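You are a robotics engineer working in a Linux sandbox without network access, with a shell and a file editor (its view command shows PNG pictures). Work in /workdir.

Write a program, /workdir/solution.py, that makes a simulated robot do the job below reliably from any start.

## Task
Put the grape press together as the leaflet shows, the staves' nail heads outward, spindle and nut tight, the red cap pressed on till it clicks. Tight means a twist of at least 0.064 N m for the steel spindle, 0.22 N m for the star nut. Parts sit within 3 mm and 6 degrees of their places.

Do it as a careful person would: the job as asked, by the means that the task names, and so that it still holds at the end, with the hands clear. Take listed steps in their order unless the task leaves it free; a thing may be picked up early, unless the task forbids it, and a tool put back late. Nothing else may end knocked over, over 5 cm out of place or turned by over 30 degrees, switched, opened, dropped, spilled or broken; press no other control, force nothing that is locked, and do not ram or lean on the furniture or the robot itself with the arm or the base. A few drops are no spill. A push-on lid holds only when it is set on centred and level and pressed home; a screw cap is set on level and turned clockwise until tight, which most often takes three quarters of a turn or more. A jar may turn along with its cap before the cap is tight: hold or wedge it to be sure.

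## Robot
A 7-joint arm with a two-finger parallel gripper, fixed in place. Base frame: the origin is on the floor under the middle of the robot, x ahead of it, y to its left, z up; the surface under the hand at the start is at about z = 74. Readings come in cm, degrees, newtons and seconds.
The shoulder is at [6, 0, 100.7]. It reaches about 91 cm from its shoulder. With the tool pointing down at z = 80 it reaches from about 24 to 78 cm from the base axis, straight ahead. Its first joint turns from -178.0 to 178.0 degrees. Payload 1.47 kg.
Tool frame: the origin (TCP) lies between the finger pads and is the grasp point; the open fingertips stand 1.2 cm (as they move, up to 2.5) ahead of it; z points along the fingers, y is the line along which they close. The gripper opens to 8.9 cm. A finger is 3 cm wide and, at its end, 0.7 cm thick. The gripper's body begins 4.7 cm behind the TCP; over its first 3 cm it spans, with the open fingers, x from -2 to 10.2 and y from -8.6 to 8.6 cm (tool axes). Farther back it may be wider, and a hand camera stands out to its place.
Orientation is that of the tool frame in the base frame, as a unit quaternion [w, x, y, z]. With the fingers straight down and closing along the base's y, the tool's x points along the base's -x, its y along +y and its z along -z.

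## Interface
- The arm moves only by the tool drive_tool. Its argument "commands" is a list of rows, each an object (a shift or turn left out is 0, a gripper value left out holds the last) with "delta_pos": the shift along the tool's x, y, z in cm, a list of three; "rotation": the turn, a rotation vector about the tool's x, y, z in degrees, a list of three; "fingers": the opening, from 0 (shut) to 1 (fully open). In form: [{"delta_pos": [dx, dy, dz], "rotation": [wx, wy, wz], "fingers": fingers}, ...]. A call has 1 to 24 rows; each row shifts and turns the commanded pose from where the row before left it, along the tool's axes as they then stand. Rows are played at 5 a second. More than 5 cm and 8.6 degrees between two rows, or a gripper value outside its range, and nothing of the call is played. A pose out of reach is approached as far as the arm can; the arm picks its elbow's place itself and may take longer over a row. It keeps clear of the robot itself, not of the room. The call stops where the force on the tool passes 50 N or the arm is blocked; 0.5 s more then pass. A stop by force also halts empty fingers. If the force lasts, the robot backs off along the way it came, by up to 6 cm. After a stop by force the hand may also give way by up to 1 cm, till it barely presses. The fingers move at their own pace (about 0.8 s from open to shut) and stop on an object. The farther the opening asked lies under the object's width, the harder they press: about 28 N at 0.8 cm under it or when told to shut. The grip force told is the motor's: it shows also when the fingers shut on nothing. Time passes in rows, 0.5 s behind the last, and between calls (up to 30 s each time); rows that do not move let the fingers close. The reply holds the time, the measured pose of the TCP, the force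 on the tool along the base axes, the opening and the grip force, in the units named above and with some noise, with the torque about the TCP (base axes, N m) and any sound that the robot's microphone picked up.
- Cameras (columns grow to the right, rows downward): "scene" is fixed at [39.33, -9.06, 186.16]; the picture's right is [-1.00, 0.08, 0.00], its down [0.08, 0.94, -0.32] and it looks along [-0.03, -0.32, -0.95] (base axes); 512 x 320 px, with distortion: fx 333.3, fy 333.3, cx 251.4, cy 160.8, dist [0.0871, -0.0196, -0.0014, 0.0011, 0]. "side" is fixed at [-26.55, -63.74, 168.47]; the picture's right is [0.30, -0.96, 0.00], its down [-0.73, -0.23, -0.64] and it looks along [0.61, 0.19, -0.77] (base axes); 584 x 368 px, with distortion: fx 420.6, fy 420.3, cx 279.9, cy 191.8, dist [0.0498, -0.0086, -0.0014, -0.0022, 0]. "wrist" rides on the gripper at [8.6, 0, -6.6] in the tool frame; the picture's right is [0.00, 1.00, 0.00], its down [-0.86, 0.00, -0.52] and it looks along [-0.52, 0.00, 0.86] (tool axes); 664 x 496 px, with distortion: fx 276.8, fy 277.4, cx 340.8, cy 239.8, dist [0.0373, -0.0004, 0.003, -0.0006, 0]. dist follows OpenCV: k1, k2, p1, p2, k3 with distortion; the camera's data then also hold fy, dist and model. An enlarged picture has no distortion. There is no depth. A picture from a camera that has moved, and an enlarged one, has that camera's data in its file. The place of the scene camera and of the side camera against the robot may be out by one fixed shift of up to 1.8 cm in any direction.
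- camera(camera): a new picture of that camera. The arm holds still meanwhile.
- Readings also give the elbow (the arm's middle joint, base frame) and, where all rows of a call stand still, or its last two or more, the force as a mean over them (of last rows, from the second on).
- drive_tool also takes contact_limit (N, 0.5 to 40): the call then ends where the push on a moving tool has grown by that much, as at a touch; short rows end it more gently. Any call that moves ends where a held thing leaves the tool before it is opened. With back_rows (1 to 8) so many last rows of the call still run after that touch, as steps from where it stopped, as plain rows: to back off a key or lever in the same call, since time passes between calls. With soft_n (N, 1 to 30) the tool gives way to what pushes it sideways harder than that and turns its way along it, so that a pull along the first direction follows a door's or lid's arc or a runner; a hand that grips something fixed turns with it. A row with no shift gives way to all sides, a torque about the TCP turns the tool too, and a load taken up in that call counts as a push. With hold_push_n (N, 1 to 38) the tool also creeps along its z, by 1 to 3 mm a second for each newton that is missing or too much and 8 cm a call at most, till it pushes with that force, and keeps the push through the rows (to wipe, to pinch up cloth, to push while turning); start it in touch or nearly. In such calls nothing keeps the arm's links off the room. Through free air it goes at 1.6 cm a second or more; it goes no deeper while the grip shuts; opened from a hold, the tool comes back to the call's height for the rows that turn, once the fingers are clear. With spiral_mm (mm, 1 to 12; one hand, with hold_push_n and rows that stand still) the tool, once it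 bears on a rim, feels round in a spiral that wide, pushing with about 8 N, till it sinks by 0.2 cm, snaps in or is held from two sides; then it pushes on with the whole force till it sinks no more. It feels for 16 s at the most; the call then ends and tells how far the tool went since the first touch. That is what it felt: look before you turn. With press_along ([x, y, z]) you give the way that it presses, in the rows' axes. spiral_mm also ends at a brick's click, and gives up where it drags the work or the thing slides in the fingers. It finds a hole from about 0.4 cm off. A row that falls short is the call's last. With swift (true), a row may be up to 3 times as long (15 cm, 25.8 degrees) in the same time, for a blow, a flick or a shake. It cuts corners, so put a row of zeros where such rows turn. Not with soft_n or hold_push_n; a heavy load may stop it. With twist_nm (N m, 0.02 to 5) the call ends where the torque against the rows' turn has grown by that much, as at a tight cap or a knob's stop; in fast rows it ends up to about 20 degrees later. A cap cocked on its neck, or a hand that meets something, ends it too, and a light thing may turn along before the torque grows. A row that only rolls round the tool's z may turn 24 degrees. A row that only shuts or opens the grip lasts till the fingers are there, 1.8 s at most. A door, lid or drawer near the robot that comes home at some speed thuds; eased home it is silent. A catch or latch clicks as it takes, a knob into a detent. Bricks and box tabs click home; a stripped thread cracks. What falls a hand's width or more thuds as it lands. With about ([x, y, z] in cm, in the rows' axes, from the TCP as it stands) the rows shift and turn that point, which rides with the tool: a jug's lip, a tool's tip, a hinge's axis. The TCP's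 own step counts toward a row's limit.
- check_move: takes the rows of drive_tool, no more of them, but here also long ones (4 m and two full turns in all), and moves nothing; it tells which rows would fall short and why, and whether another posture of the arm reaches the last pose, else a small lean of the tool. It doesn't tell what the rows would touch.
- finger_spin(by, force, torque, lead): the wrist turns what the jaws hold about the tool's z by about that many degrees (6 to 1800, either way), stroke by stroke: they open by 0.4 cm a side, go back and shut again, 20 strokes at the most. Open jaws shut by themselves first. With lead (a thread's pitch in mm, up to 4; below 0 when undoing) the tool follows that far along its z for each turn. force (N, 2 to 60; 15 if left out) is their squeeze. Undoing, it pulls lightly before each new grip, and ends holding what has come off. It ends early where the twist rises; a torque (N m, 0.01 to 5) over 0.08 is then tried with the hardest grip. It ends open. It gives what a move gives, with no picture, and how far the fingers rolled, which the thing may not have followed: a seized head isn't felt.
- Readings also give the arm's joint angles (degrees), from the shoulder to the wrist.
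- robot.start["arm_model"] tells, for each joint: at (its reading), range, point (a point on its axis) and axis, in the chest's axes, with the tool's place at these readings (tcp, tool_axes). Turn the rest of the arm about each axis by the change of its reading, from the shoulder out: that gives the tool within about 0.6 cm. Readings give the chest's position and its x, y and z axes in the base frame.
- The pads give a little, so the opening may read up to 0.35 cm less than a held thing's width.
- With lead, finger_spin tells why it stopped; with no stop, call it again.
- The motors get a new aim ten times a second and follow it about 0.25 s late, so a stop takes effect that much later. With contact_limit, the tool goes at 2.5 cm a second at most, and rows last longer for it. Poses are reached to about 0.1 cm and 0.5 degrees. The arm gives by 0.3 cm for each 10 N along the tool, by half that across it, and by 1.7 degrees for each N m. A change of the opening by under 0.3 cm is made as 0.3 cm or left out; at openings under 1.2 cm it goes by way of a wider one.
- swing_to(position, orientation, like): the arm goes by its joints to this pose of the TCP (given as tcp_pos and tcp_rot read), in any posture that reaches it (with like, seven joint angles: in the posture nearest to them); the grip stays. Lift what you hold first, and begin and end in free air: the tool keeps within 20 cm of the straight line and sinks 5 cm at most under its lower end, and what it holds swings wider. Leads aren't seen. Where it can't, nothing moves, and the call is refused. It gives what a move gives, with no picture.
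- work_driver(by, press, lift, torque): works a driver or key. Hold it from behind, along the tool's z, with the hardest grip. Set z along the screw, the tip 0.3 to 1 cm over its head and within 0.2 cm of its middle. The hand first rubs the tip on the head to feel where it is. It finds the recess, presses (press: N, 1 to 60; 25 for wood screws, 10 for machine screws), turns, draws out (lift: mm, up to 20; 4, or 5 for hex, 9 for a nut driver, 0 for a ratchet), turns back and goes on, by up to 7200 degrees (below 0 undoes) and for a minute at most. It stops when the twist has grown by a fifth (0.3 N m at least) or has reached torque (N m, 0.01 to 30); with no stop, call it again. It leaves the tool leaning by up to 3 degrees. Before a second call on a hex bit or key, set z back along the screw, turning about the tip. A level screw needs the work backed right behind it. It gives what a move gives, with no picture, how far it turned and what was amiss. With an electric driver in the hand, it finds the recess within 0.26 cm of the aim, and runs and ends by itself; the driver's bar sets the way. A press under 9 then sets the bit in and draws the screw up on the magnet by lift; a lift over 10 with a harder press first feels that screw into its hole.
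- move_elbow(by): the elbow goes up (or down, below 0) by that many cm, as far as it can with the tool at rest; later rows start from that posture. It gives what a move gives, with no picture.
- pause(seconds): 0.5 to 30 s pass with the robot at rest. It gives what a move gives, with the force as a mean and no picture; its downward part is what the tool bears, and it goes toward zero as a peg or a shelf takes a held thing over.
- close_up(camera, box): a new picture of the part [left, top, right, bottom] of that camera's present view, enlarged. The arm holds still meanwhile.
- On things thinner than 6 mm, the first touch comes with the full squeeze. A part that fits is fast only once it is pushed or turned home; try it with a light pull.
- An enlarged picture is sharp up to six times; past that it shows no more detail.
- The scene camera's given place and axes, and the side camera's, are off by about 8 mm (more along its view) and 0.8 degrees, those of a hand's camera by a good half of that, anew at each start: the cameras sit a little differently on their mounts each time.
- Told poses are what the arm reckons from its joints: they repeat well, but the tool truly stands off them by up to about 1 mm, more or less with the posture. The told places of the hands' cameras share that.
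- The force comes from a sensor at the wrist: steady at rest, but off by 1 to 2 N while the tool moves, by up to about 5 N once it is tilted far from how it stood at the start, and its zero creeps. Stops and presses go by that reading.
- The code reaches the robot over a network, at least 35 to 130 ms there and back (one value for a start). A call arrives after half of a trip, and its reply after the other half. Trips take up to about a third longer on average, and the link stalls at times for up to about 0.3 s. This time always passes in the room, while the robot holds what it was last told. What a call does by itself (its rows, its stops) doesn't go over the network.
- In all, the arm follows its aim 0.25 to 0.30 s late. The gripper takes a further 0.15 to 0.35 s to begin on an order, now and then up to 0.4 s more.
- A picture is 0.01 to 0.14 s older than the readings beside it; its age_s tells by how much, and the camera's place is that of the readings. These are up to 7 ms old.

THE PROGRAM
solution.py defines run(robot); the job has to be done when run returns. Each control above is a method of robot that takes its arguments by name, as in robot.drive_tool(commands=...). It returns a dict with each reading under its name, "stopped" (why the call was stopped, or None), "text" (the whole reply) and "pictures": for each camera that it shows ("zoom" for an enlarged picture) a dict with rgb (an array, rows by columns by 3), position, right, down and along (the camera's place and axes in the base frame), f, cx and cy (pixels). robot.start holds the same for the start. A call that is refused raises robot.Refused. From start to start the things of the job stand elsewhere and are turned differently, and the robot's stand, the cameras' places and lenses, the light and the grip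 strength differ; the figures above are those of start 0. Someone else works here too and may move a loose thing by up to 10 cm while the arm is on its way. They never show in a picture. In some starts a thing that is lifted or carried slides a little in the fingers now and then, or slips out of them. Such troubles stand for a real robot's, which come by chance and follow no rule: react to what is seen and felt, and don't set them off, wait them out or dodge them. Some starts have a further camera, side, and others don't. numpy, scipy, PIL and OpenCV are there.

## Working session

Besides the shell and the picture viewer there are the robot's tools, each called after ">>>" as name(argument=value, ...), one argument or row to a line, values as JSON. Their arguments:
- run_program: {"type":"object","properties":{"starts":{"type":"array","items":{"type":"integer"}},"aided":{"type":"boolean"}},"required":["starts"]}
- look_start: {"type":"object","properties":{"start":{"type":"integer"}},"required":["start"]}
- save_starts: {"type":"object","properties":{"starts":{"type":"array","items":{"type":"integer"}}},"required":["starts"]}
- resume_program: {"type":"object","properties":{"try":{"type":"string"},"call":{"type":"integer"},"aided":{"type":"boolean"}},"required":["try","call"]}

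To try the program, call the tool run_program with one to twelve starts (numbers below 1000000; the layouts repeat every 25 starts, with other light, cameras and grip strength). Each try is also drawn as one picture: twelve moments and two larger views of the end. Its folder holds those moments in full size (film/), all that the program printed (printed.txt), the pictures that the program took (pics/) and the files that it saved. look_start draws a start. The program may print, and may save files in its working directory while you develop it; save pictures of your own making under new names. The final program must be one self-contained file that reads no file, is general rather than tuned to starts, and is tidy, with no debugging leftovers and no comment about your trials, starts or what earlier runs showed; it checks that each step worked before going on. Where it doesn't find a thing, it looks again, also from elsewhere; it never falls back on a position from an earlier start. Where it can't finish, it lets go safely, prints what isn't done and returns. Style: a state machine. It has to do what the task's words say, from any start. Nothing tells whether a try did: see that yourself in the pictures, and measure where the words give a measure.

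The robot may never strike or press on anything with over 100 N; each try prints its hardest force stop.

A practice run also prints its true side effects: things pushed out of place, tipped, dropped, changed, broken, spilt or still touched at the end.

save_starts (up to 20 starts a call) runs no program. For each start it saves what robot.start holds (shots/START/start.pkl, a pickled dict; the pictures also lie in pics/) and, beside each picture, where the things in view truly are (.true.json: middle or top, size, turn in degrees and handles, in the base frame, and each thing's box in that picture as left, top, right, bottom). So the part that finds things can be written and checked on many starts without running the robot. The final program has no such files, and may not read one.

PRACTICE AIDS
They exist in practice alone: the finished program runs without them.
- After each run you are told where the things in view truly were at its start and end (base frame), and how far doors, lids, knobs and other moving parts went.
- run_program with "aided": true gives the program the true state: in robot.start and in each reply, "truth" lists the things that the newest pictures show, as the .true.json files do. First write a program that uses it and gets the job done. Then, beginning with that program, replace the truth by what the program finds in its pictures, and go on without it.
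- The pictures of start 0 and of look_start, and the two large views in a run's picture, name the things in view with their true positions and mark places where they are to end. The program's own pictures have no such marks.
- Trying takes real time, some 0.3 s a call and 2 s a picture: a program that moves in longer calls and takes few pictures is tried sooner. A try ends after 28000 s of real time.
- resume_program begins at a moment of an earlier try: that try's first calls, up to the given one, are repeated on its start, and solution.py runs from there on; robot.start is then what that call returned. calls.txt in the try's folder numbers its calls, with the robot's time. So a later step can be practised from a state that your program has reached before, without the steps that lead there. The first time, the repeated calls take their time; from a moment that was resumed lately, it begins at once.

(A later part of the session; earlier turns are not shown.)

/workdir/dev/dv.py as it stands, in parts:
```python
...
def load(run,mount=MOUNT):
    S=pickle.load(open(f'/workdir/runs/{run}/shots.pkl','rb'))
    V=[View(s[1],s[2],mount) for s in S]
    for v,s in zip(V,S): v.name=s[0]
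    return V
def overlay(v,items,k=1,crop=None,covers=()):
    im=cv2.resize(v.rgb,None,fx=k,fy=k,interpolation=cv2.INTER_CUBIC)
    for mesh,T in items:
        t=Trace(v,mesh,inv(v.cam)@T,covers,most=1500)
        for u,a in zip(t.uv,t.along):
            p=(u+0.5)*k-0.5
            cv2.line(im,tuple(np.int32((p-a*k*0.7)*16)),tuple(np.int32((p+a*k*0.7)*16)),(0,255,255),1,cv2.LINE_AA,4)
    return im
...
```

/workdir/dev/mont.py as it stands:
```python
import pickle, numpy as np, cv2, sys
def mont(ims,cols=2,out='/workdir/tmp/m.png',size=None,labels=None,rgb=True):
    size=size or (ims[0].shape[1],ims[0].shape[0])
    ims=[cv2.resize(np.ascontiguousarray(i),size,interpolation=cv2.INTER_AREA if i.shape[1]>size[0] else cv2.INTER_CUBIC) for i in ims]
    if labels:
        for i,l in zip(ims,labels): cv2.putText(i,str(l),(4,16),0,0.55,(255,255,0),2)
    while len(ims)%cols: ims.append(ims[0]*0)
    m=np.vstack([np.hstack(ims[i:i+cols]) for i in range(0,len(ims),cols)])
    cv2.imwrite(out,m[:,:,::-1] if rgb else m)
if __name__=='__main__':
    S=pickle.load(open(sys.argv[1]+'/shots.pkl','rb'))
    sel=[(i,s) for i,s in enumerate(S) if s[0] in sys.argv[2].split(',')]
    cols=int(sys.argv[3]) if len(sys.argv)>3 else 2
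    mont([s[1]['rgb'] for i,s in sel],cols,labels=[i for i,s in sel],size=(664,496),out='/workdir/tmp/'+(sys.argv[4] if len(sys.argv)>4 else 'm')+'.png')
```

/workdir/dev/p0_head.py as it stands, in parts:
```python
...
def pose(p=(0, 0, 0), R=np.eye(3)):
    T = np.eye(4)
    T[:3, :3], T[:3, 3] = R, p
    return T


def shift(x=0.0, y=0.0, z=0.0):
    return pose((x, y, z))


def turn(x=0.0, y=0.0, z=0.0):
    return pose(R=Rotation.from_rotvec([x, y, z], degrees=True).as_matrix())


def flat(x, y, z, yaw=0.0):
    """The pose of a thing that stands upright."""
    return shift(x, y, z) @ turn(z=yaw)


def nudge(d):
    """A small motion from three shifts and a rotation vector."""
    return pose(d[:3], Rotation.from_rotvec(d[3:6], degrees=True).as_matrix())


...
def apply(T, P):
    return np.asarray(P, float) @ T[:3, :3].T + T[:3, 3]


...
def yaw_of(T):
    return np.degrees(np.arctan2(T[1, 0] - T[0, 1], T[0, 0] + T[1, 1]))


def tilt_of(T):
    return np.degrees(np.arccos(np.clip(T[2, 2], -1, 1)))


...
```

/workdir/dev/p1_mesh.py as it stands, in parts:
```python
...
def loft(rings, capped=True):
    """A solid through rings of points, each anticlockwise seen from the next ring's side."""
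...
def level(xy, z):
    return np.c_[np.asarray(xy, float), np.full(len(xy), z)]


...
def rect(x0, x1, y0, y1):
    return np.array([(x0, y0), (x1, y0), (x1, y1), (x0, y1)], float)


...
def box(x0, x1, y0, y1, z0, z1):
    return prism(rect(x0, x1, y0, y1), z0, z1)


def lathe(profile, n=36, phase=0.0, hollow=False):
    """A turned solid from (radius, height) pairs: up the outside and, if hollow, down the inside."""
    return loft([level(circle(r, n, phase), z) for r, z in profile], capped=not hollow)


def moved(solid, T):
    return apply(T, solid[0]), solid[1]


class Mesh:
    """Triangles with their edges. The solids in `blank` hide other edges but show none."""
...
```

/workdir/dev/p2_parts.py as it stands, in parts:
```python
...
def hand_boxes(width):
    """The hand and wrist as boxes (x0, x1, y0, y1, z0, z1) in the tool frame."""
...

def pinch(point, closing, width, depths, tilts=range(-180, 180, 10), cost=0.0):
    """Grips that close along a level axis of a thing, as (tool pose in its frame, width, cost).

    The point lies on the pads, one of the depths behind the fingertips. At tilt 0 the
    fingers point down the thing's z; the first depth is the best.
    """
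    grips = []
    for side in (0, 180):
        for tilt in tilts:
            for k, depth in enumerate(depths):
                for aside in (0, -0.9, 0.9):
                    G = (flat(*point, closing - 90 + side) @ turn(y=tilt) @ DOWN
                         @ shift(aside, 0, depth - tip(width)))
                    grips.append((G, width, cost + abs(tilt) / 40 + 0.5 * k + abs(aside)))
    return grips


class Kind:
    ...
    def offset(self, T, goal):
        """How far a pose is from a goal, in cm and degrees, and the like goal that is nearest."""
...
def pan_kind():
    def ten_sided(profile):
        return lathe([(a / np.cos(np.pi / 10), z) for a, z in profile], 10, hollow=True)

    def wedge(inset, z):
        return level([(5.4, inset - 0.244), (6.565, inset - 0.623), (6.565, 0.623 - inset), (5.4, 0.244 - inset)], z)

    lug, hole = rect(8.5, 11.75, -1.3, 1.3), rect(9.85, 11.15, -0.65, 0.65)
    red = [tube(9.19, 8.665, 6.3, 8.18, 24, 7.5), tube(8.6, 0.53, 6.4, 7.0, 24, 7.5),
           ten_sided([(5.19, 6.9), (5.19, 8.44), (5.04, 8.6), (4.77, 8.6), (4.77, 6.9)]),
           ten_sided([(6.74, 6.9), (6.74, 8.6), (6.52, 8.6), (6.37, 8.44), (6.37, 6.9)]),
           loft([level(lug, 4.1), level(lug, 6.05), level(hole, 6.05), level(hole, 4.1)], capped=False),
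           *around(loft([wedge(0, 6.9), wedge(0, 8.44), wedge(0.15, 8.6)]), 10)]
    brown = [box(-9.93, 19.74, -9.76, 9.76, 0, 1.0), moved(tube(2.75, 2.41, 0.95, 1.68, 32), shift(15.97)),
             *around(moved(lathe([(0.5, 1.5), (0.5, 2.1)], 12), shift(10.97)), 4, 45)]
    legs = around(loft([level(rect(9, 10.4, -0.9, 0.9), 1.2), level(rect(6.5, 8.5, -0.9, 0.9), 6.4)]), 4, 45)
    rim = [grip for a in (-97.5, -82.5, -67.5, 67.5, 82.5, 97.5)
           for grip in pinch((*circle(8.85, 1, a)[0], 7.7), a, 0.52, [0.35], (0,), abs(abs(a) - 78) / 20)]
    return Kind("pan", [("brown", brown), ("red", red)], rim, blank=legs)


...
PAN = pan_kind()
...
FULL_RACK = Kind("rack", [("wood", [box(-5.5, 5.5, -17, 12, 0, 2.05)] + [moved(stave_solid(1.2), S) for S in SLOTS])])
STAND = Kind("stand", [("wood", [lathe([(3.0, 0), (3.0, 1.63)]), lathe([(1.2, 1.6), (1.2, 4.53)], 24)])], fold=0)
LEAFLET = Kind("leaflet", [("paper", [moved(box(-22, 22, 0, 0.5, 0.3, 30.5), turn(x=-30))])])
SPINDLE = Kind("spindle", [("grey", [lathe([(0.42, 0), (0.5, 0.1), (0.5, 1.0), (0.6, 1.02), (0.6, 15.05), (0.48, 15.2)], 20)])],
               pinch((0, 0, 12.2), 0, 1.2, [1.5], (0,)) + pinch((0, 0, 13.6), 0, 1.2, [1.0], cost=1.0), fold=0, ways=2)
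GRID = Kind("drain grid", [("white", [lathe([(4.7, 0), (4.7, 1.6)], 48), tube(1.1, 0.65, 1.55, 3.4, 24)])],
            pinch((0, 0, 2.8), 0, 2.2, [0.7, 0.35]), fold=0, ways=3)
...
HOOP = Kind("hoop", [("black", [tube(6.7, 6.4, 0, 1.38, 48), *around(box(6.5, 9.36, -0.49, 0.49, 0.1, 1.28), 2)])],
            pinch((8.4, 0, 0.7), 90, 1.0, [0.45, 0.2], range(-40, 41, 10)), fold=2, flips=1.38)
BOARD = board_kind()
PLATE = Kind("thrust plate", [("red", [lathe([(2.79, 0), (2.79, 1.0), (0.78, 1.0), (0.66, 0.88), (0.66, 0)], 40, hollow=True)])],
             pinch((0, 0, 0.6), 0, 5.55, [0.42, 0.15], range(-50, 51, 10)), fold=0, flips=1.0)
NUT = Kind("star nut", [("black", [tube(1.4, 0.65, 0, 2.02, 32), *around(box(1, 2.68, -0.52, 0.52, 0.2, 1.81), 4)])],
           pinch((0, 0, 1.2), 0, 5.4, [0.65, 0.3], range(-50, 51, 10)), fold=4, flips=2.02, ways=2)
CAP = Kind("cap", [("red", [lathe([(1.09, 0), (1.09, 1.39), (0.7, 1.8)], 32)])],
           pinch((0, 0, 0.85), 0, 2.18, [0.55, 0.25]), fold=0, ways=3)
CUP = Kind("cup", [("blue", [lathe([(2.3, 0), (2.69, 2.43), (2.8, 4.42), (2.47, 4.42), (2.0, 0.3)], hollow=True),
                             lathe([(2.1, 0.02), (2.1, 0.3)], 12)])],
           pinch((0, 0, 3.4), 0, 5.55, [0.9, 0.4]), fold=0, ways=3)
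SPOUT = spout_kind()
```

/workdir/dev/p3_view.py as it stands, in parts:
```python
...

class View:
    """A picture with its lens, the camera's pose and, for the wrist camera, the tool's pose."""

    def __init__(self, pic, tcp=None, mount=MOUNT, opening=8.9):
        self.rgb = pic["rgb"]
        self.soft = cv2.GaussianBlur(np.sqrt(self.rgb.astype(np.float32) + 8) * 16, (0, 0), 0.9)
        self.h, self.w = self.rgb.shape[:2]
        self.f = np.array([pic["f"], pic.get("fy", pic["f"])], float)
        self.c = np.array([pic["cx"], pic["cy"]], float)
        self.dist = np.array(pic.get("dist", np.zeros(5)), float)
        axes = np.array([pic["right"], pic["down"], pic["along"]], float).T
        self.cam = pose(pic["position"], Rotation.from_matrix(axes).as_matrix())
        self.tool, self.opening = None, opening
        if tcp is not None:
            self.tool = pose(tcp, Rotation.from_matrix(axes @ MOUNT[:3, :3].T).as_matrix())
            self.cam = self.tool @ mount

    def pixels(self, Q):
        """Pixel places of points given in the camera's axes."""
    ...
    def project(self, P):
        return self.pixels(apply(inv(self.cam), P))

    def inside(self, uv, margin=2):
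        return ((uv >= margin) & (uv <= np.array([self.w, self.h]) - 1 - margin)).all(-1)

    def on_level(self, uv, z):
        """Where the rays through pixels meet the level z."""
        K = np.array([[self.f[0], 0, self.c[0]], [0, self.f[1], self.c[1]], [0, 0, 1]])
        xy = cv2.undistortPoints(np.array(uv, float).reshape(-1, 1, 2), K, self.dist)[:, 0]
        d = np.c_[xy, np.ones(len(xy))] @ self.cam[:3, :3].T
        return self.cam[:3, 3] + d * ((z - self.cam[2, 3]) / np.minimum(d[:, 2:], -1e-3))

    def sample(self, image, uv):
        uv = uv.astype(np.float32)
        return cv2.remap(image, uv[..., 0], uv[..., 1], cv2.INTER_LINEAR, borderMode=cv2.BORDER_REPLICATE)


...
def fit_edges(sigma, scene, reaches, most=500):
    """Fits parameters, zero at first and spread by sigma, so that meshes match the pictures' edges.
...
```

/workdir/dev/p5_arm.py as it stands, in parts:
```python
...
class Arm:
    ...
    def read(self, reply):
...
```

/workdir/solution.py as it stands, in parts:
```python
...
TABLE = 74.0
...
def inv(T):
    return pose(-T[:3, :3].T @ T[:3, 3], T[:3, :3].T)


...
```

View /workdir/tmp/m.png

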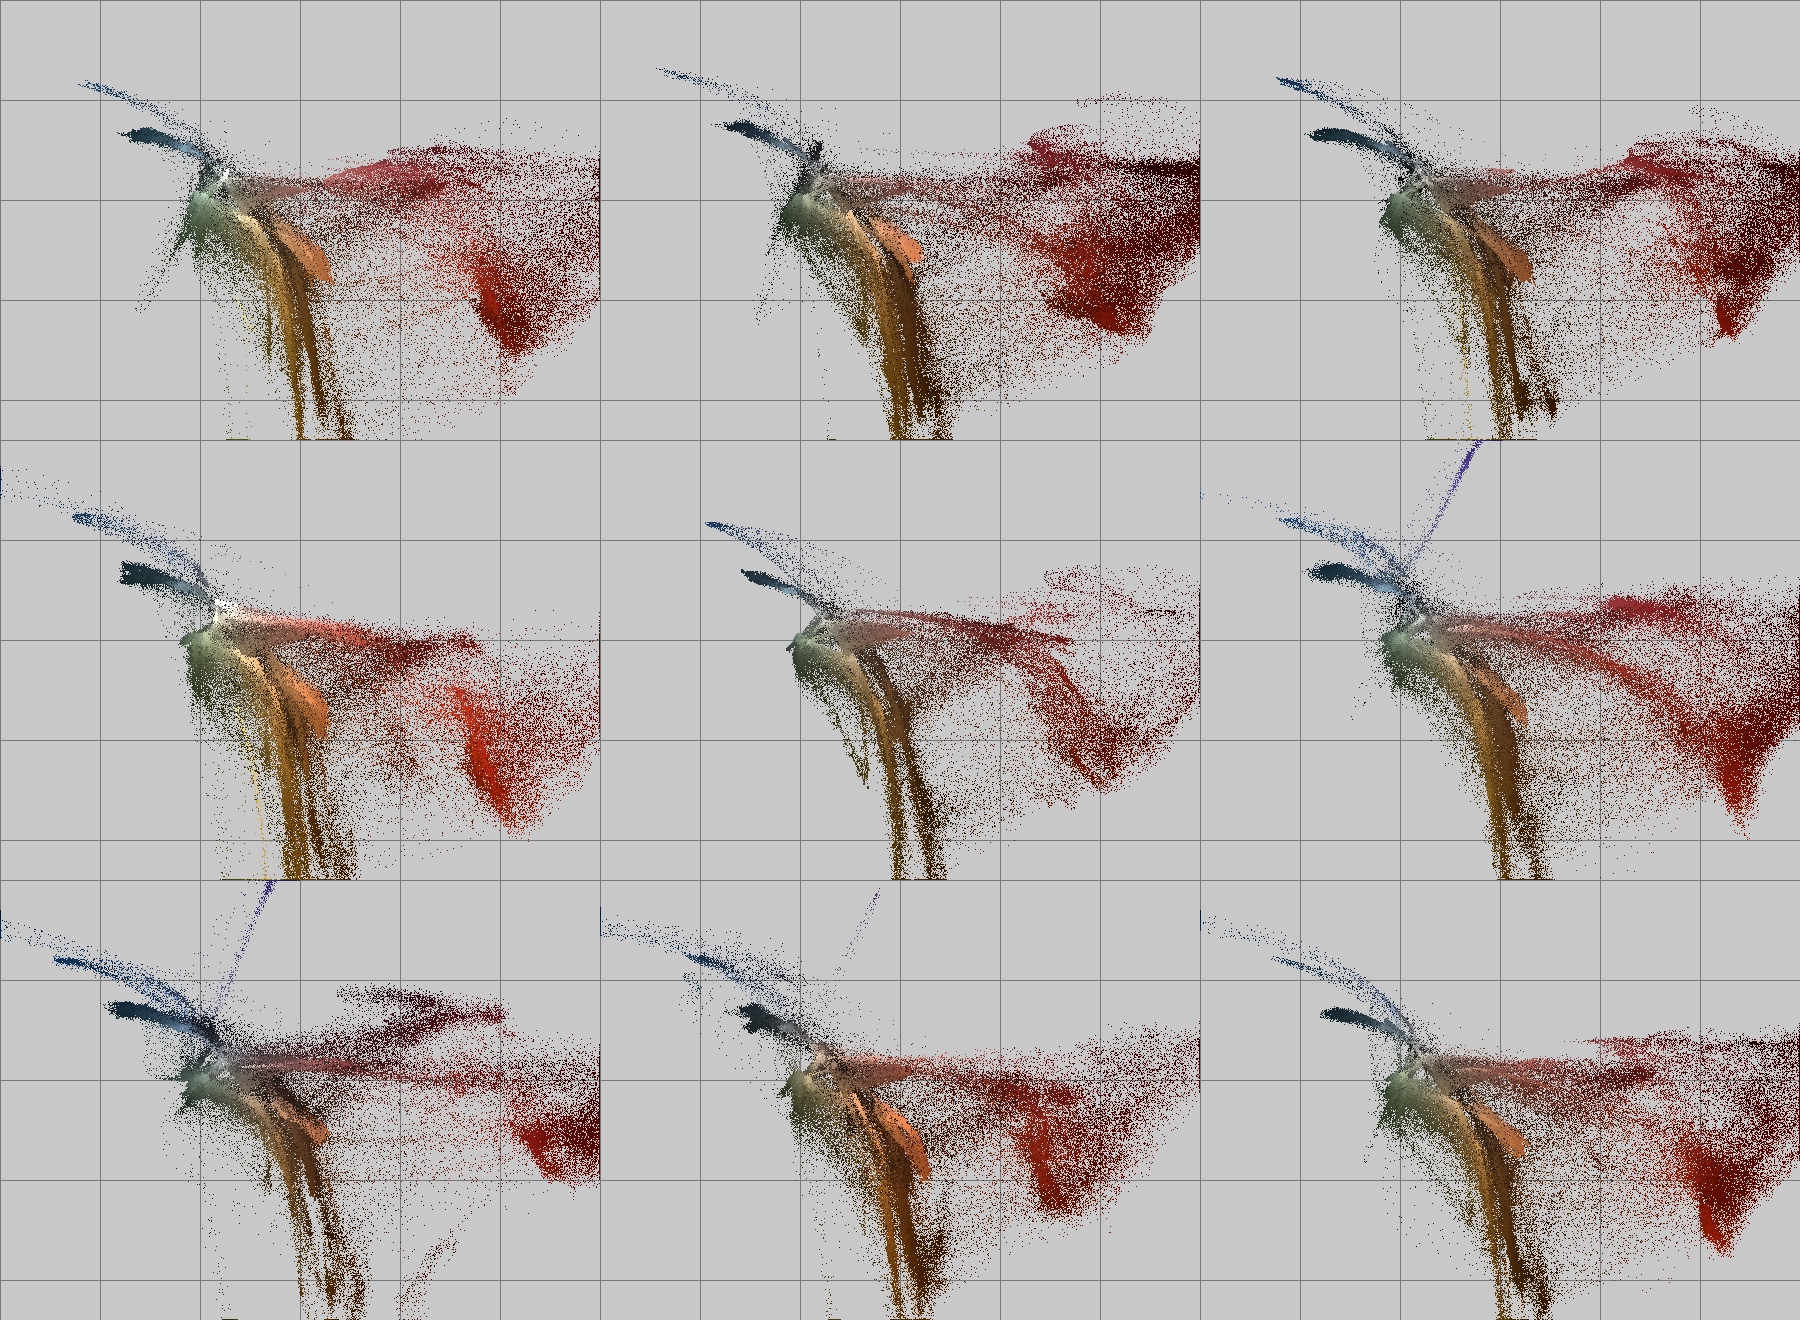

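```bash
cd /workdir/dev; python3 - <<'E'
s=open('p2_parts.py').read()
s=s.replace('[("brown", brown), ("red", red)]','[("wood", base), ("red", red)]').replace("    brown = [box(-9.93","    base = [box(-9.93").replace("             *around(moved(lathe([(0.5, 1.5)","            *around(moved(lathe([(0.5, 1.5)")
s=s.replace('''def pinch(point''','''def hand_mesh(width):
    """What the wrist camera sees of the hand, a little larger than it is."""
    return Mesh([], [box(*(b + (-0.1, 0.1, -0.03, 0.03, 0, 0.1))) for b in hand_boxes(width)[:11]])


def pinch(point''')
open('p2_parts.py','w').write(s)
s=open('p3_view.py').read()
s=s.replace('''        self.tool, self.opening = None, opening
''','''        self.tool, self.hand, self.colours = None, hand_mesh(opening), None
''')
s=s.replace('''    def sample(self, image, uv):''','''    def silhouette(self, mesh, T):
        return fill(self.project(apply(T, mesh.V)), mesh, apply(inv(T), self.cam[:3, 3]), (self.h, self.w))

    def sample(self, image, uv):''')
s=s.replace('''class View:''','''def fill(points, mesh, eye, shape):
    """A mask of the mesh's triangles that face the eye, its corners being at the given pixels."""
    mask = np.zeros(shape, np.uint8)
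    facing = ((eye - mesh.V[mesh.F[:, 0]]) * mesh.N).sum(1) > 0
    for corners in np.round(np.clip(points, -4000, 4000) * 16).astype(np.int32)[mesh.F[facing]]:
        cv2.fillConvexPoly(mask, corners, 1, shift=4)
    return mask


class View:''')
s=s.rstrip()+"\n\n\n"
open('p3_view.py','w').write(s)
E
cat > p4_search.py <<'E'
# ---------------------------------------------------------------- finding things by colour and outline

def ramp(x, a, b):
    return np.clip((x - a) / (b - a), 0, 1)


def log_colours(view):
    return np.log(cv2.GaussianBlur(view.rgb.astype(np.float32), (0, 0), 1.0) + 8)


def table_tone(views):
    """The table's colour under this light: the greenest large part of the pictures."""
    L = np.vstack([log_colours(view)[20:300:2, ::2].reshape(-1, 3) for view in views])
    green = L @ (-0.5, 1, -0.5)
    return np.median(L[green > np.percentile(green, 65)], 0).astype(np.float32)


def classify(view, tone):
    """How much each pixel looks like each material, and which pixels the hand leaves free."""
    r, g, b = np.moveaxis(log_colours(view) - tone, 2, 0)
    u, v, light = r - g, b - g, (r + g + b) / 3
    warm, cool = u - 0.1, v - 0.12
    green = ramp(u + v, 0.15, 0.07) * ramp(u, 0.2, 0.1) * ramp(u, -0.28, -0.16) * ramp(light, -1.3, -0.9)
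    neutral = ramp(np.hypot(warm, cool), 0.26, 0.16) * ramp(u + v, 0.07, 0.15)
    free = 1 - cv2.dilate(view.silhouette(view.hand, view.tool), np.ones((7, 7), np.uint8))
    view.colours = {
        "table": green, "grey": neutral * ramp(light, -1.3, -0.9), "white": neutral * ramp(light, -0.15, 0.15),
        "paper": neutral * ramp(light, -0.45, -0.15),
        "wood": ramp(u, 0.08, 0.16) * ramp(u, 1.0, 0.75) * ramp(-cool - 0.55 * warm, 0.0, 0.1),
        "red": np.maximum(ramp(warm, 0.06, 0.2) * ramp(-cool - 0.55 * warm, 0.03, -0.05), ramp(u, 0.8, 1.0)),
        "black": ramp(light, -0.45, -0.85) * ramp(np.hypot(warm, cool), 0.6, 0.4) * (1 - 0.6 * green),
        "blue": ramp(cool - warm, 0.2, 0.4) * ramp(v, 0.15, 0.3), "free": free.astype(np.float32)}
    return view


def plane_grid(middle, half, scale, z):
    steps = np.arange(-half, half + 1) / scale
    x, y = np.meshgrid(middle[0] + steps, middle[1] + steps)
    return np.dstack([x, y, np.full_like(x, z)])


def table_outline(views):
    """The corners of the green table top, as far as the pictures show it."""
    grid = plane_grid(np.mean([view.cam[:2, 3] for view in views], 0), 80, 1.0, TABLE)
    green = np.max([view.sample(view.colours["table"], uv) * view.inside(uv)
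                    for view in views for uv in [view.project(grid)]], 0) > 0.6
    labels, count = ndimage.label(ndimage.binary_opening(green, iterations=2))
    if not count:
        return None
    sizes = ndimage.sum(green, labels, range(1, count + 1))
    keep = np.isin(labels, 1 + np.nonzero(sizes > 0.1 * sizes.max())[0])
    return cv2.convexHull(grid[keep, :2].astype(np.float32))


class Search:
    """Looks for one kind of thing in pictures by matching its silhouette to the pixels of its colour.

    Things in `known`, as (mesh, pose), are blanked out.
    """

    def __init__(self, kind, views, known=()):
        self.kind, self.views = kind, views
        self.scale = float(np.clip(28 / kind.radius, 1.5, 7))
        self.free = []
        for view in views:
            taken = sum((view.silhouette(mesh, T) for mesh, T in known), np.zeros((view.h, view.w), np.uint8))
            self.free.append(view.colours["free"] * (cv2.dilate(taken, np.ones((5, 5), np.uint8)) == 0))

    def seeds(self, height):
        """Middles of patches of the thing's colour on a level, strongest first."""
        found = []
        for view, free in zip(self.views, self.free):
            small = cv2.resize(view.colours[self.kind.skins[-1][0]] * free, None, fx=0.25, fy=0.25,
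                               interpolation=cv2.INTER_AREA)
            size = 0.1 * min(self.kind.radius, 12) * view.f[0] / (view.cam[2, 3] - height)
            blurred = cv2.GaussianBlur(small, (0, 0), max(size, 0.8))
            rows, cols = np.nonzero((blurred == ndimage.maximum_filter(blurred, 5)) & (blurred > 0.05))
            if len(rows):
                found += zip(blurred[rows, cols], view.on_level(np.c_[cols, rows] * 4 + 1.5, height))
        seeds = []
        for _, p in sorted(found, key=lambda f: -f[0]):
            if all(np.linalg.norm(p - q) > 0.5 * self.kind.radius + 0.5 for q in seeds):
                seeds.append(p)
        return seeds

    def match(self, poses, window):
        """For poses with a common middle: the score of each at its best level shift, and the shifted pose."""
        middle, scale = apply(poses[0], self.kind.centre), self.scale
        half, slack = int((1.5 * self.kind.radius + 1) * scale), int(window * scale)
        grid = plane_grid(middle, half + slack, scale, middle[2])
        band = cv2.getStructuringElement(cv2.MORPH_ELLIPSE, (11, 11))
        gain, seen = np.zeros((2, len(poses), 2 * slack + 1, 2 * slack + 1), np.float32)
        for view, free in zip(self.views, self.free):
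            uv, eye = view.project(grid), view.cam[:3, 3]
            visible = view.sample(free, uv) * view.inside(uv)
            if visible[half:-half, half:-half].max() == 0 and visible.mean() < 0.2:
                continue
            evidence = [(2 * view.sample(view.colours[colour], uv) - 1) * visible for colour, _ in self.kind.skins]
            for k, T in enumerate(poses):
                covered = np.zeros((2 * half + 1,) * 2, np.uint8)
                for (_, mesh), plane in zip(self.kind.skins[::-1], evidence[::-1]):
                    rays = apply(T, mesh.V) - eye
                    P = eye + rays * (middle[2] - eye[2]) / np.minimum(rays[:, 2:], -1)
                    mask = fill((P - middle)[:, :2] * scale + half, mesh, apply(inv(T), eye), covered.shape) > covered
                    covered |= mask
                    ring = cv2.dilate(mask.astype(np.uint8), band) > covered
                    kernel = (mask / max(mask.sum(), 1) - ring / max(ring.sum(), 1)).astype(np.float32)
                    gain[k] += cv2.matchTemplate(plane, kernel, cv2.TM_CCORR)
                    seen[k] += cv2.matchTemplate(visible, np.abs(kernel), cv2.TM_CCORR)
        scores = gain / (np.maximum(seen, 1.6 * len(self.kind.skins)))
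        found = []
        for T, score in zip(poses, scores):
            row, col = np.unravel_index(score.argmax(), score.shape)
            found.append((float(score.max()), shift((col - slack) / scale, (row - slack) / scale) @ T))
        return found

    def around(self, place, rests, window):
        """The best ways of lying near a place on a level, best first, as (score, pose)."""
        found = []
        for rest in rests:
            spins = [0] if self.kind.round and tilt_of(rest) % 179 < 1 else range(0, 360, 12)
            tried = sorted(self.match([flat(*place, a) @ rest for a in spins], window), key=lambda f: -f[0])
            for score, T in tried[:1] + [f for f in tried if self.kind.offset(f[1], tried[0][1])[1] > 60][:1]:
                middle = apply(T, self.kind.centre)
                near = [shift(*middle) @ turn(z=a) @ shift(*-middle) @ T for a in ((-8, -4, 0, 4, 8) if spins != [0] else (0,))]
                found.append(max(self.match(near, 0.15 * self.kind.radius + 0.3), key=lambda f: f[0]))
        return sorted(found, key=lambda f: -f[0])


def fit_pose(kind, T, views, sigma, reaches, covers=()):
    """Refines a pose by the edges in the pictures. Sigma is in the base axes, about the thing's middle.

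    Returns the pose and the share of its edges that the pictures bear out.
    """
    middle = apply(T, kind.centre)

    def placed(x):
        return shift(*middle) @ nudge(x) @ shift(*-middle) @ T

    hiding = [[(mesh, inv(view.cam) @ U) for mesh, U in [(view.hand, view.tool), *covers]] for view in views]
    x, shares, _ = fit_edges(sigma, lambda y: [(view, kind.mesh, inv(view.cam) @ placed(y), hidden)
                                               for view, hidden in zip(views, hiding)], reaches)
    return placed(x), float(np.mean(sorted(shares)[len(shares) // 2:]))


E
cat > t6.py <<'E'
from dv import *
import time
ims=[]; res={}
for s in map(int,sys.argv[1:]):
    V=load(f'020_start{s}')[:3]; tone=table_tone(V); [classify(v,tone) for v in V]; tab=table_outline(V)
    known=[]; out=[]; t0=time.time(); items=[]
    for kind in (PAN,LEAFLET,FULL_RACK,GRID,BOARD,BOARD,STAND,HOOP,CUP,PLATE,NUT,CAP,SPOUT):
        t=time.time()
        S=Search(kind,V,[(m,T) for m,T,k in known if not(kind is SPOUT and k is FULL_RACK)])
        z=apply(kind.rests[0],kind.centre)[2]
        seeds=[p for p in S.seeds(TABLE+min(z,4)) if cv2.pointPolygonTest(tab,(float(p[0]),float(p[1])),True)>-1][:6]
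        c=sorted([f for p in seeds for f in S.around((p[0],p[1],TABLE),kind.rests[:1],0.7*kind.radius+1)],key=lambda f:-f[0])
        if not c: out.append(kind.name+' none'); continue
        T,sh=fit_pose(kind,c[0][1],V,(1,1,.1,.1,.1,5),(.8,.5,.3,.2))
        nxt=[f[0] for f in c if np.linalg.norm(apply(f[1],kind.centre)-apply(T,kind.centre))>kind.radius][:1]
        known.append((kind.mesh,T,kind)); items.append((kind.mesh,T))
        if kind is STAND: known.append((SPINDLE.mesh,T@shift(z=.8),SPINDLE))
        out.append(f"{kind.name[-5:]} {c[0][0]:.2f}/{(nxt+[0])[0]:.2f} e{sh:.2f} {time.time()-t:.1f}s")
    print(s,' | '.join(out)); res[s]=[(k.name,T) for m,T,k in known]
    ims+=[overlay(v,items)[20:400] for v in V[1:3][::-1]]
mont(ims,4,size=(480,275))
pickle.dump(res,open('../tmp/found.pkl','wb'))
E
python3 t6.py 0 1 2 3
```

```text
0 pan 0.83/0.30 e0.60 3.6s | aflet 0.67/0.34 e0.53 1.8s | rack 0.89/0.50 e0.53 1.2s |  grid 0.78/0.16 e0.77 0.1s | board 0.82/0.71 e0.71 1.3s | board 0.71/0.52 e0.64 1.4s | stand 0.70/0.24 e0.56 0.1s | hoop 0.46/0.20 e0.56 1.0s | cup 0.61/0.20 e0.72 0.2s | plate 0.79/0.30 e0.52 0.1s | r nut 0.50/0.31 e0.57 1.0s | cap 0.90/0.53 e0.54 0.1s | spout 0.67/0.57 e0.34 1.1s
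1 pan 0.86/0.17 e0.62 1.8s | aflet 0.39/0.19 e0.30 1.7s | rack 0.91/0.43 e0.74 1.0s |  grid 0.78/0.43 e0.61 0.3s | board 0.85/0.84 e0.78 1.3s | board 0.84/0.60 e0.64 1.2s | stand 0.80/0.28 e0.80 0.1s | hoop 0.50/0.23 e0.66 1.4s | cup 0.78/0.25 e0.68 0.2s | plate 0.80/0.27 e0.94 0.1s | r nut 0.71/0.25 e0.73 1.0s | cap 0.90/0.51 e0.35 0.1s | spout 0.57/0.55 e0.33 1.5s
2 pan 0.82/0.23 e0.60 2.9s | aflet 0.69/0.42 e0.41 1.7s | rack 0.86/0.49 e0.55 1.4s |  grid 0.84/0.21 e0.80 0.2s | board 0.85/0.82 e0.59 1.4s | board 0.82/0.56 e0.70 1.3s | stand 0.75/0.26 e0.69 0.2s | hoop 0.50/0.21 e0.60 0.9s | cup 0.59/0.24 e0.42 0.1s | plate 0.75/0.32 e0.72 0.1s | r nut 0.47/0.29 e0.65 0.9s | cap 0.77/0.12 e0.67 0.1s | spout 0.79/0.53 e0.69 0.9s
3 pan 0.79/0.26 e0.80 3.1s | aflet 0.67/0.34 e0.77 1.9s | rack 0.93/0.59 e0.80 1.6s |  grid 0.89/0.23 e0.80 0.1s | board 0.92/0.85 e0.85 1.4s | board 0.85/0.59 e0.65 1.5s | stand 0.84/0.25 e0.61 0.2s | hoop 0.33/0.00 e0.62 0.6s | cup 0.77/0.00 e0.82 0.1s | plate 0.86/0.22 e0.88 0.2s | r nut 0.45/0.40 e0.60 0.8s | cap 0.79/0.14 e0.67 0.1s | spout 0.71/0.64 e0.40 1.1s
```

View /workdir/tmp/m.png

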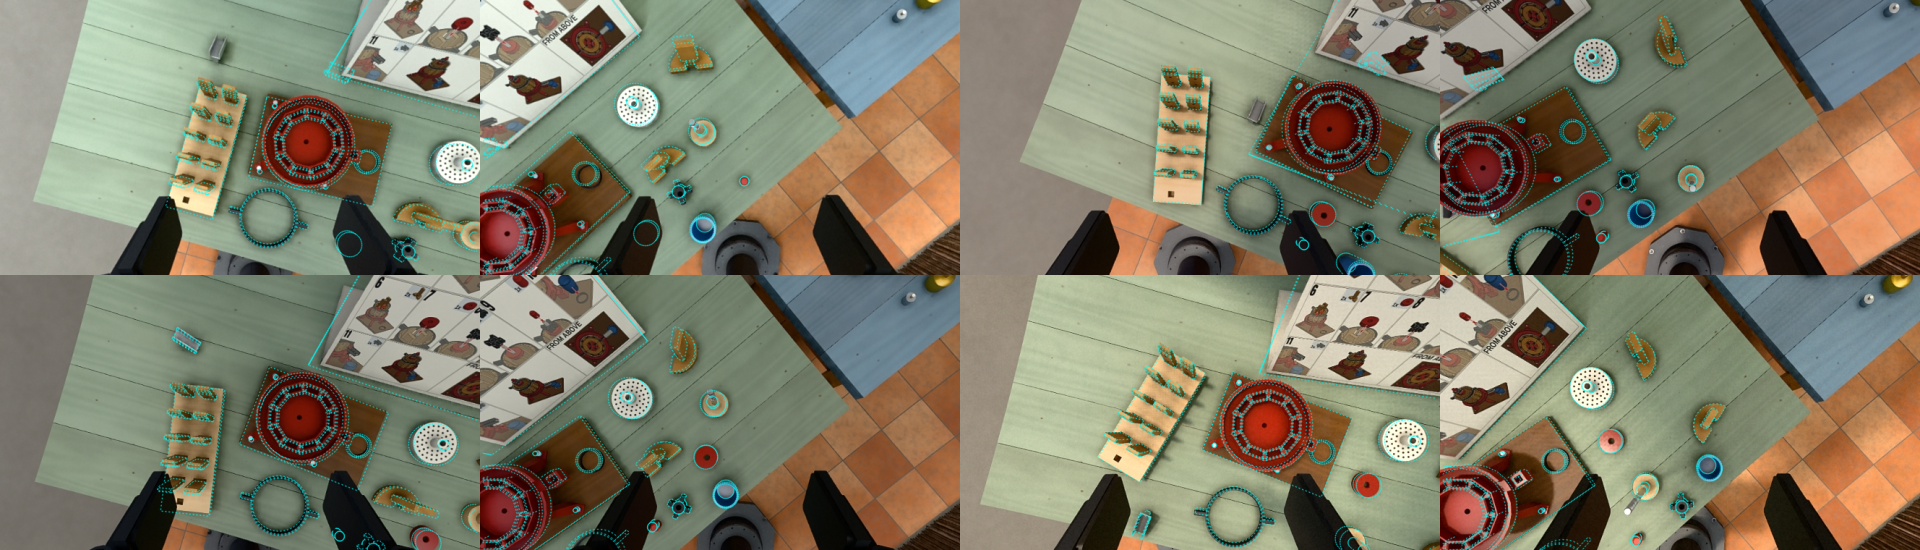

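```bash
cd /workdir/dev; python3 - <<'E'
s=open('p2_parts.py').read()
s=s.replace('''[("paper", [moved(box(-22, 22, 0, 0.5, 0.3, 30.5), turn(x=-30))])])''','''[("paper", [loft([level(rect(-24, 24, -0.5, 22), 0), level(rect(-24, 24, 15, 17), 27.5)])])])''')
open('p2_parts.py','w').write(s)
s=open('p4_search.py').read()
s=s.replace('''class Search:''','''def find_leaflet(views, pan):
    """The pose of the leaflet that stands behind the press, from the line where it meets the table."""
    x, y = np.meshgrid(np.arange(-50, 51) / 2, np.arange(-6, 7) / 2)
    paper = (np.abs(x) < 21.5) & (y > 0)
    kernel = (paper / paper.sum() - ~paper / (~paper).sum()).astype(np.float32)
    grid, best = plane_grid((0, 0), 110, 2.0, 0.3)[50:-50], (0.5, None)
    for yaw in range(-40, 41, 2):
        frame = pan @ flat(10, 22, 0, yaw)
        total, count = np.zeros((2, *grid.shape[:2]), np.float32)
        for view in views:
            uv = view.project(apply(frame, grid))
            seen = view.sample(view.colours["free"], uv) * view.inside(uv)
            total += seen * view.sample(view.colours["paper"] - view.colours["table"], uv)
            count += seen
        score = cv2.filter2D(total / np.maximum(count, 1), -1, kernel, borderType=cv2.BORDER_CONSTANT)
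        if score.max() > best[0]:
            best = score.max(), frame @ shift(*grid.reshape(-1, 3)[score.argmax(), :2])
    return best[1]


class Search:''')
open('p4_search.py','w').write(s)
s=open('t6.py').read()
s=s.replace("        t=time.time()\n","        t=time.time()\n        if kind is LEAFLET:\n            T=find_leaflet(V,known[0][1]); U=inv(known[0][1])@T; out.append(f'leaf {U[:2,3].round(1)} {yaw_of(U):.0f}'); known.append((kind.mesh,T,kind)); items.append((kind.mesh,T)); continue\n").replace(">-1]",">0.5]").replace(" e{sh:.2f} {time.time()-t:.1f}s"," e{sh:.1f}")
open('t6.py','w').write(s)
E
time python3 t6.py 0 1 2 3 4 5 6 7 8 9 10 11
```

```text
0 pan 0.83/0.30 e0.6 | leaf [27.3 16.9] -2 | rack 0.89/0.50 e0.5 |  grid 0.78/0.13 e0.8 | board 0.82/0.71 e0.7 | board 0.71/0.52 e0.6 | stand 0.70/0.16 e0.6 | hoop 0.46/0.20 e0.6 | cup 0.61/0.18 e0.7 | plate 0.79/0.30 e0.5 | r nut 0.50/0.21 e0.6 | cap 0.90/0.53 e0.5 | spout 0.65/0.57 e0.7
1 pan 0.86/0.17 e0.6 | leaf [13.3 19.3] 6 | rack 0.91/0.43 e0.7 |  grid 0.75/0.20 e0.6 | board 0.84/0.84 e0.6 | board 0.84/0.61 e0.9 | stand 0.80/0.51 e0.8 | hoop 0.50/0.23 e0.7 | cup 0.78/0.00 e0.7 | plate 0.81/0.26 e0.9 | r nut 0.71/0.20 e0.7 | cap 0.90/0.52 e0.4 | spout 0.66/0.35 e0.6
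2 pan 0.82/0.23 e0.6 | leaf [22.  15.8] 4 | rack 0.86/0.49 e0.5 |  grid 0.84/0.21 e0.8 | board 0.85/0.82 e0.6 | board 0.82/0.56 e0.7 | stand 0.75/0.31 e0.7 | hoop 0.50/0.21 e0.6 | cup 0.59/0.00 e0.4 | plate 0.75/0.32 e0.7 | r nut 0.47/0.31 e0.6 | cap 0.77/0.55 e0.7 | spout 0.79/0.00 e0.7
3 pan 0.79/0.26 e0.8 | leaf [18.4 17.4] 14 | rack 0.93/0.59 e0.8 |  grid 0.89/0.10 e0.8 | board 0.92/0.85 e0.9 | board 0.85/0.59 e0.7 | stand 0.84/0.65 e0.6 | hoop 0.33/0.00 e0.6 | cup 0.77/0.00 e0.8 | plate 0.86/0.22 e0.9 | r nut 0.45/0.40 e0.6 | cap 0.79/0.00 e0.7 | spout 0.71/0.24 e0.4
4 pan 0.82/0.33 e0.6 | leaf [21.2 19.3] 4 | rack 0.94/0.49 e0.8 |  grid 0.86/0.02 e0.8 | board 0.90/0.89 e0.8 | board 0.89/0.67 e0.8 | stand 0.87/0.18 e0.4 | hoop 0.56/0.21 e0.7 | cup 0.88/0.00 e0.5 | plate 0.89/0.18 e0.9 | r nut 0.41/0.39 e0.6 | cap 0.78/0.00 e0.9 | spout 0.85/0.22 e0.8
5 pan 0.82/0.28 e0.6 | leaf [29.2 13.4] -6 | rack 0.92/0.28 e0.7 |  grid 0.81/0.15 e0.7 | board 0.88/0.84 e0.7 | board 0.84/0.60 e0.8 | stand 0.82/0.41 e0.6 | hoop 0.48/0.00 e0.6 | cup 0.88/0.00 e0.6 | plate 0.87/0.38 e0.7 | r nut 0.53/0.29 e0.6 | cap 0.88/0.48 e0.4 | spout 0.73/0.63 e0.5
6 pan 0.81/0.18 e0.8 | leaf [20.4 12.8] -4 | rack 0.92/0.57 e0.7 |  grid 0.89/0.28 e0.8 | board 0.91/0.87 e0.7 | board 0.87/0.63 e0.7 | stand 0.87/0.21 e0.4 | hoop 0.51/0.22 e0.7 | cup 0.84/0.00 e0.6 | plate 0.87/0.19 e0.8 | r nut 0.50/0.46 e0.6 | cap 0.72/0.10 e0.7 | spout none
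7 pan 0.78/0.27 e0.5 | leaf [20.8 18.2] 4 | rack 0.88/0.58 e0.6 |  grid 0.80/0.36 e0.7 | board 0.68/0.50 e0.5 | board 0.50/0.41 e0.4 | stand 0.61/0.42 e0.4 | hoop 0.24/0.21 e0.3 | cup 0.75/0.00 e0.5 | plate 0.59/0.33 e0.6 | r nut 0.45/0.31 e0.2 | cap 0.45/0.44 e0.4 | spout 0.63/0.50 e0.6
8 pan 0.82/0.22 e0.5 | leaf [23.2 16.6] -4 | rack 0.85/0.34 e0.6 |  grid 0.68/0.15 e0.6 | board 0.79/0.72 e0.8 | board 0.72/0.56 e0.6 | stand 0.67/0.41 e0.6 | hoop 0.43/0.21 e0.5 | cup 0.66/0.00 e0.6 | plate 0.77/0.29 e0.6 | r nut 0.57/0.47 e0.6 | cap 0.55/0.43 e0.6 | spout 0.72/0.66 e0.5
9 pan 0.85/0.46 e0.7 | leaf [10.8 17.8] -10 | rack 0.91/0.46 e0.7 |  grid 0.77/0.28 e0.7 | board 0.88/0.84 e0.7 | board 0.84/0.63 e0.8 | stand 0.81/0.68 e0.6 | hoop 0.47/0.18 e0.6 | cup 0.72/0.00 e0.6 | plate 0.78/0.22 e0.8 | r nut 0.43/0.17 e0.2 | cap 0.70/0.52 e0.7 | spout 0.86/0.42 e0.5
10 pan 0.86/0.38 e0.6 | leaf [24.3 15.5] -2 | rack 0.90/0.40 e0.6 |  grid 0.76/0.32 e0.7 | board 0.82/0.81 e0.7 | board 0.81/0.79 e0.6 | stand 0.79/0.65 e0.4 | hoop 0.52/0.18 e0.6 | cup 0.58/0.00 e0.4 | plate 0.75/0.23 e0.6 | r nut 0.53/0.13 e0.6 | cap 0.71/0.40 e0.8 | spout 0.66/0.63 e0.6
11 pan 0.87/0.32 e0.9 | leaf [27.  13.5] 0 | rack 0.92/0.49 e0.8 |  grid 0.86/0.32 e0.9 | board 0.93/0.92 e0.9 | board 0.92/0.55 e0.9 | stand 0.87/0.13 e0.8 | hoop 0.51/0.19 e0.7 | cup 0.92/0.00 e0.6 | plate 0.91/0.25 e0.9 | r nut 0.54/0.00 e0.8 | cap 0.88/0.00 e0.7 | spout 0.83/0.54 e0.3
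real	2m3.045s
user	2m7.023s
sys	0m0.158s
```

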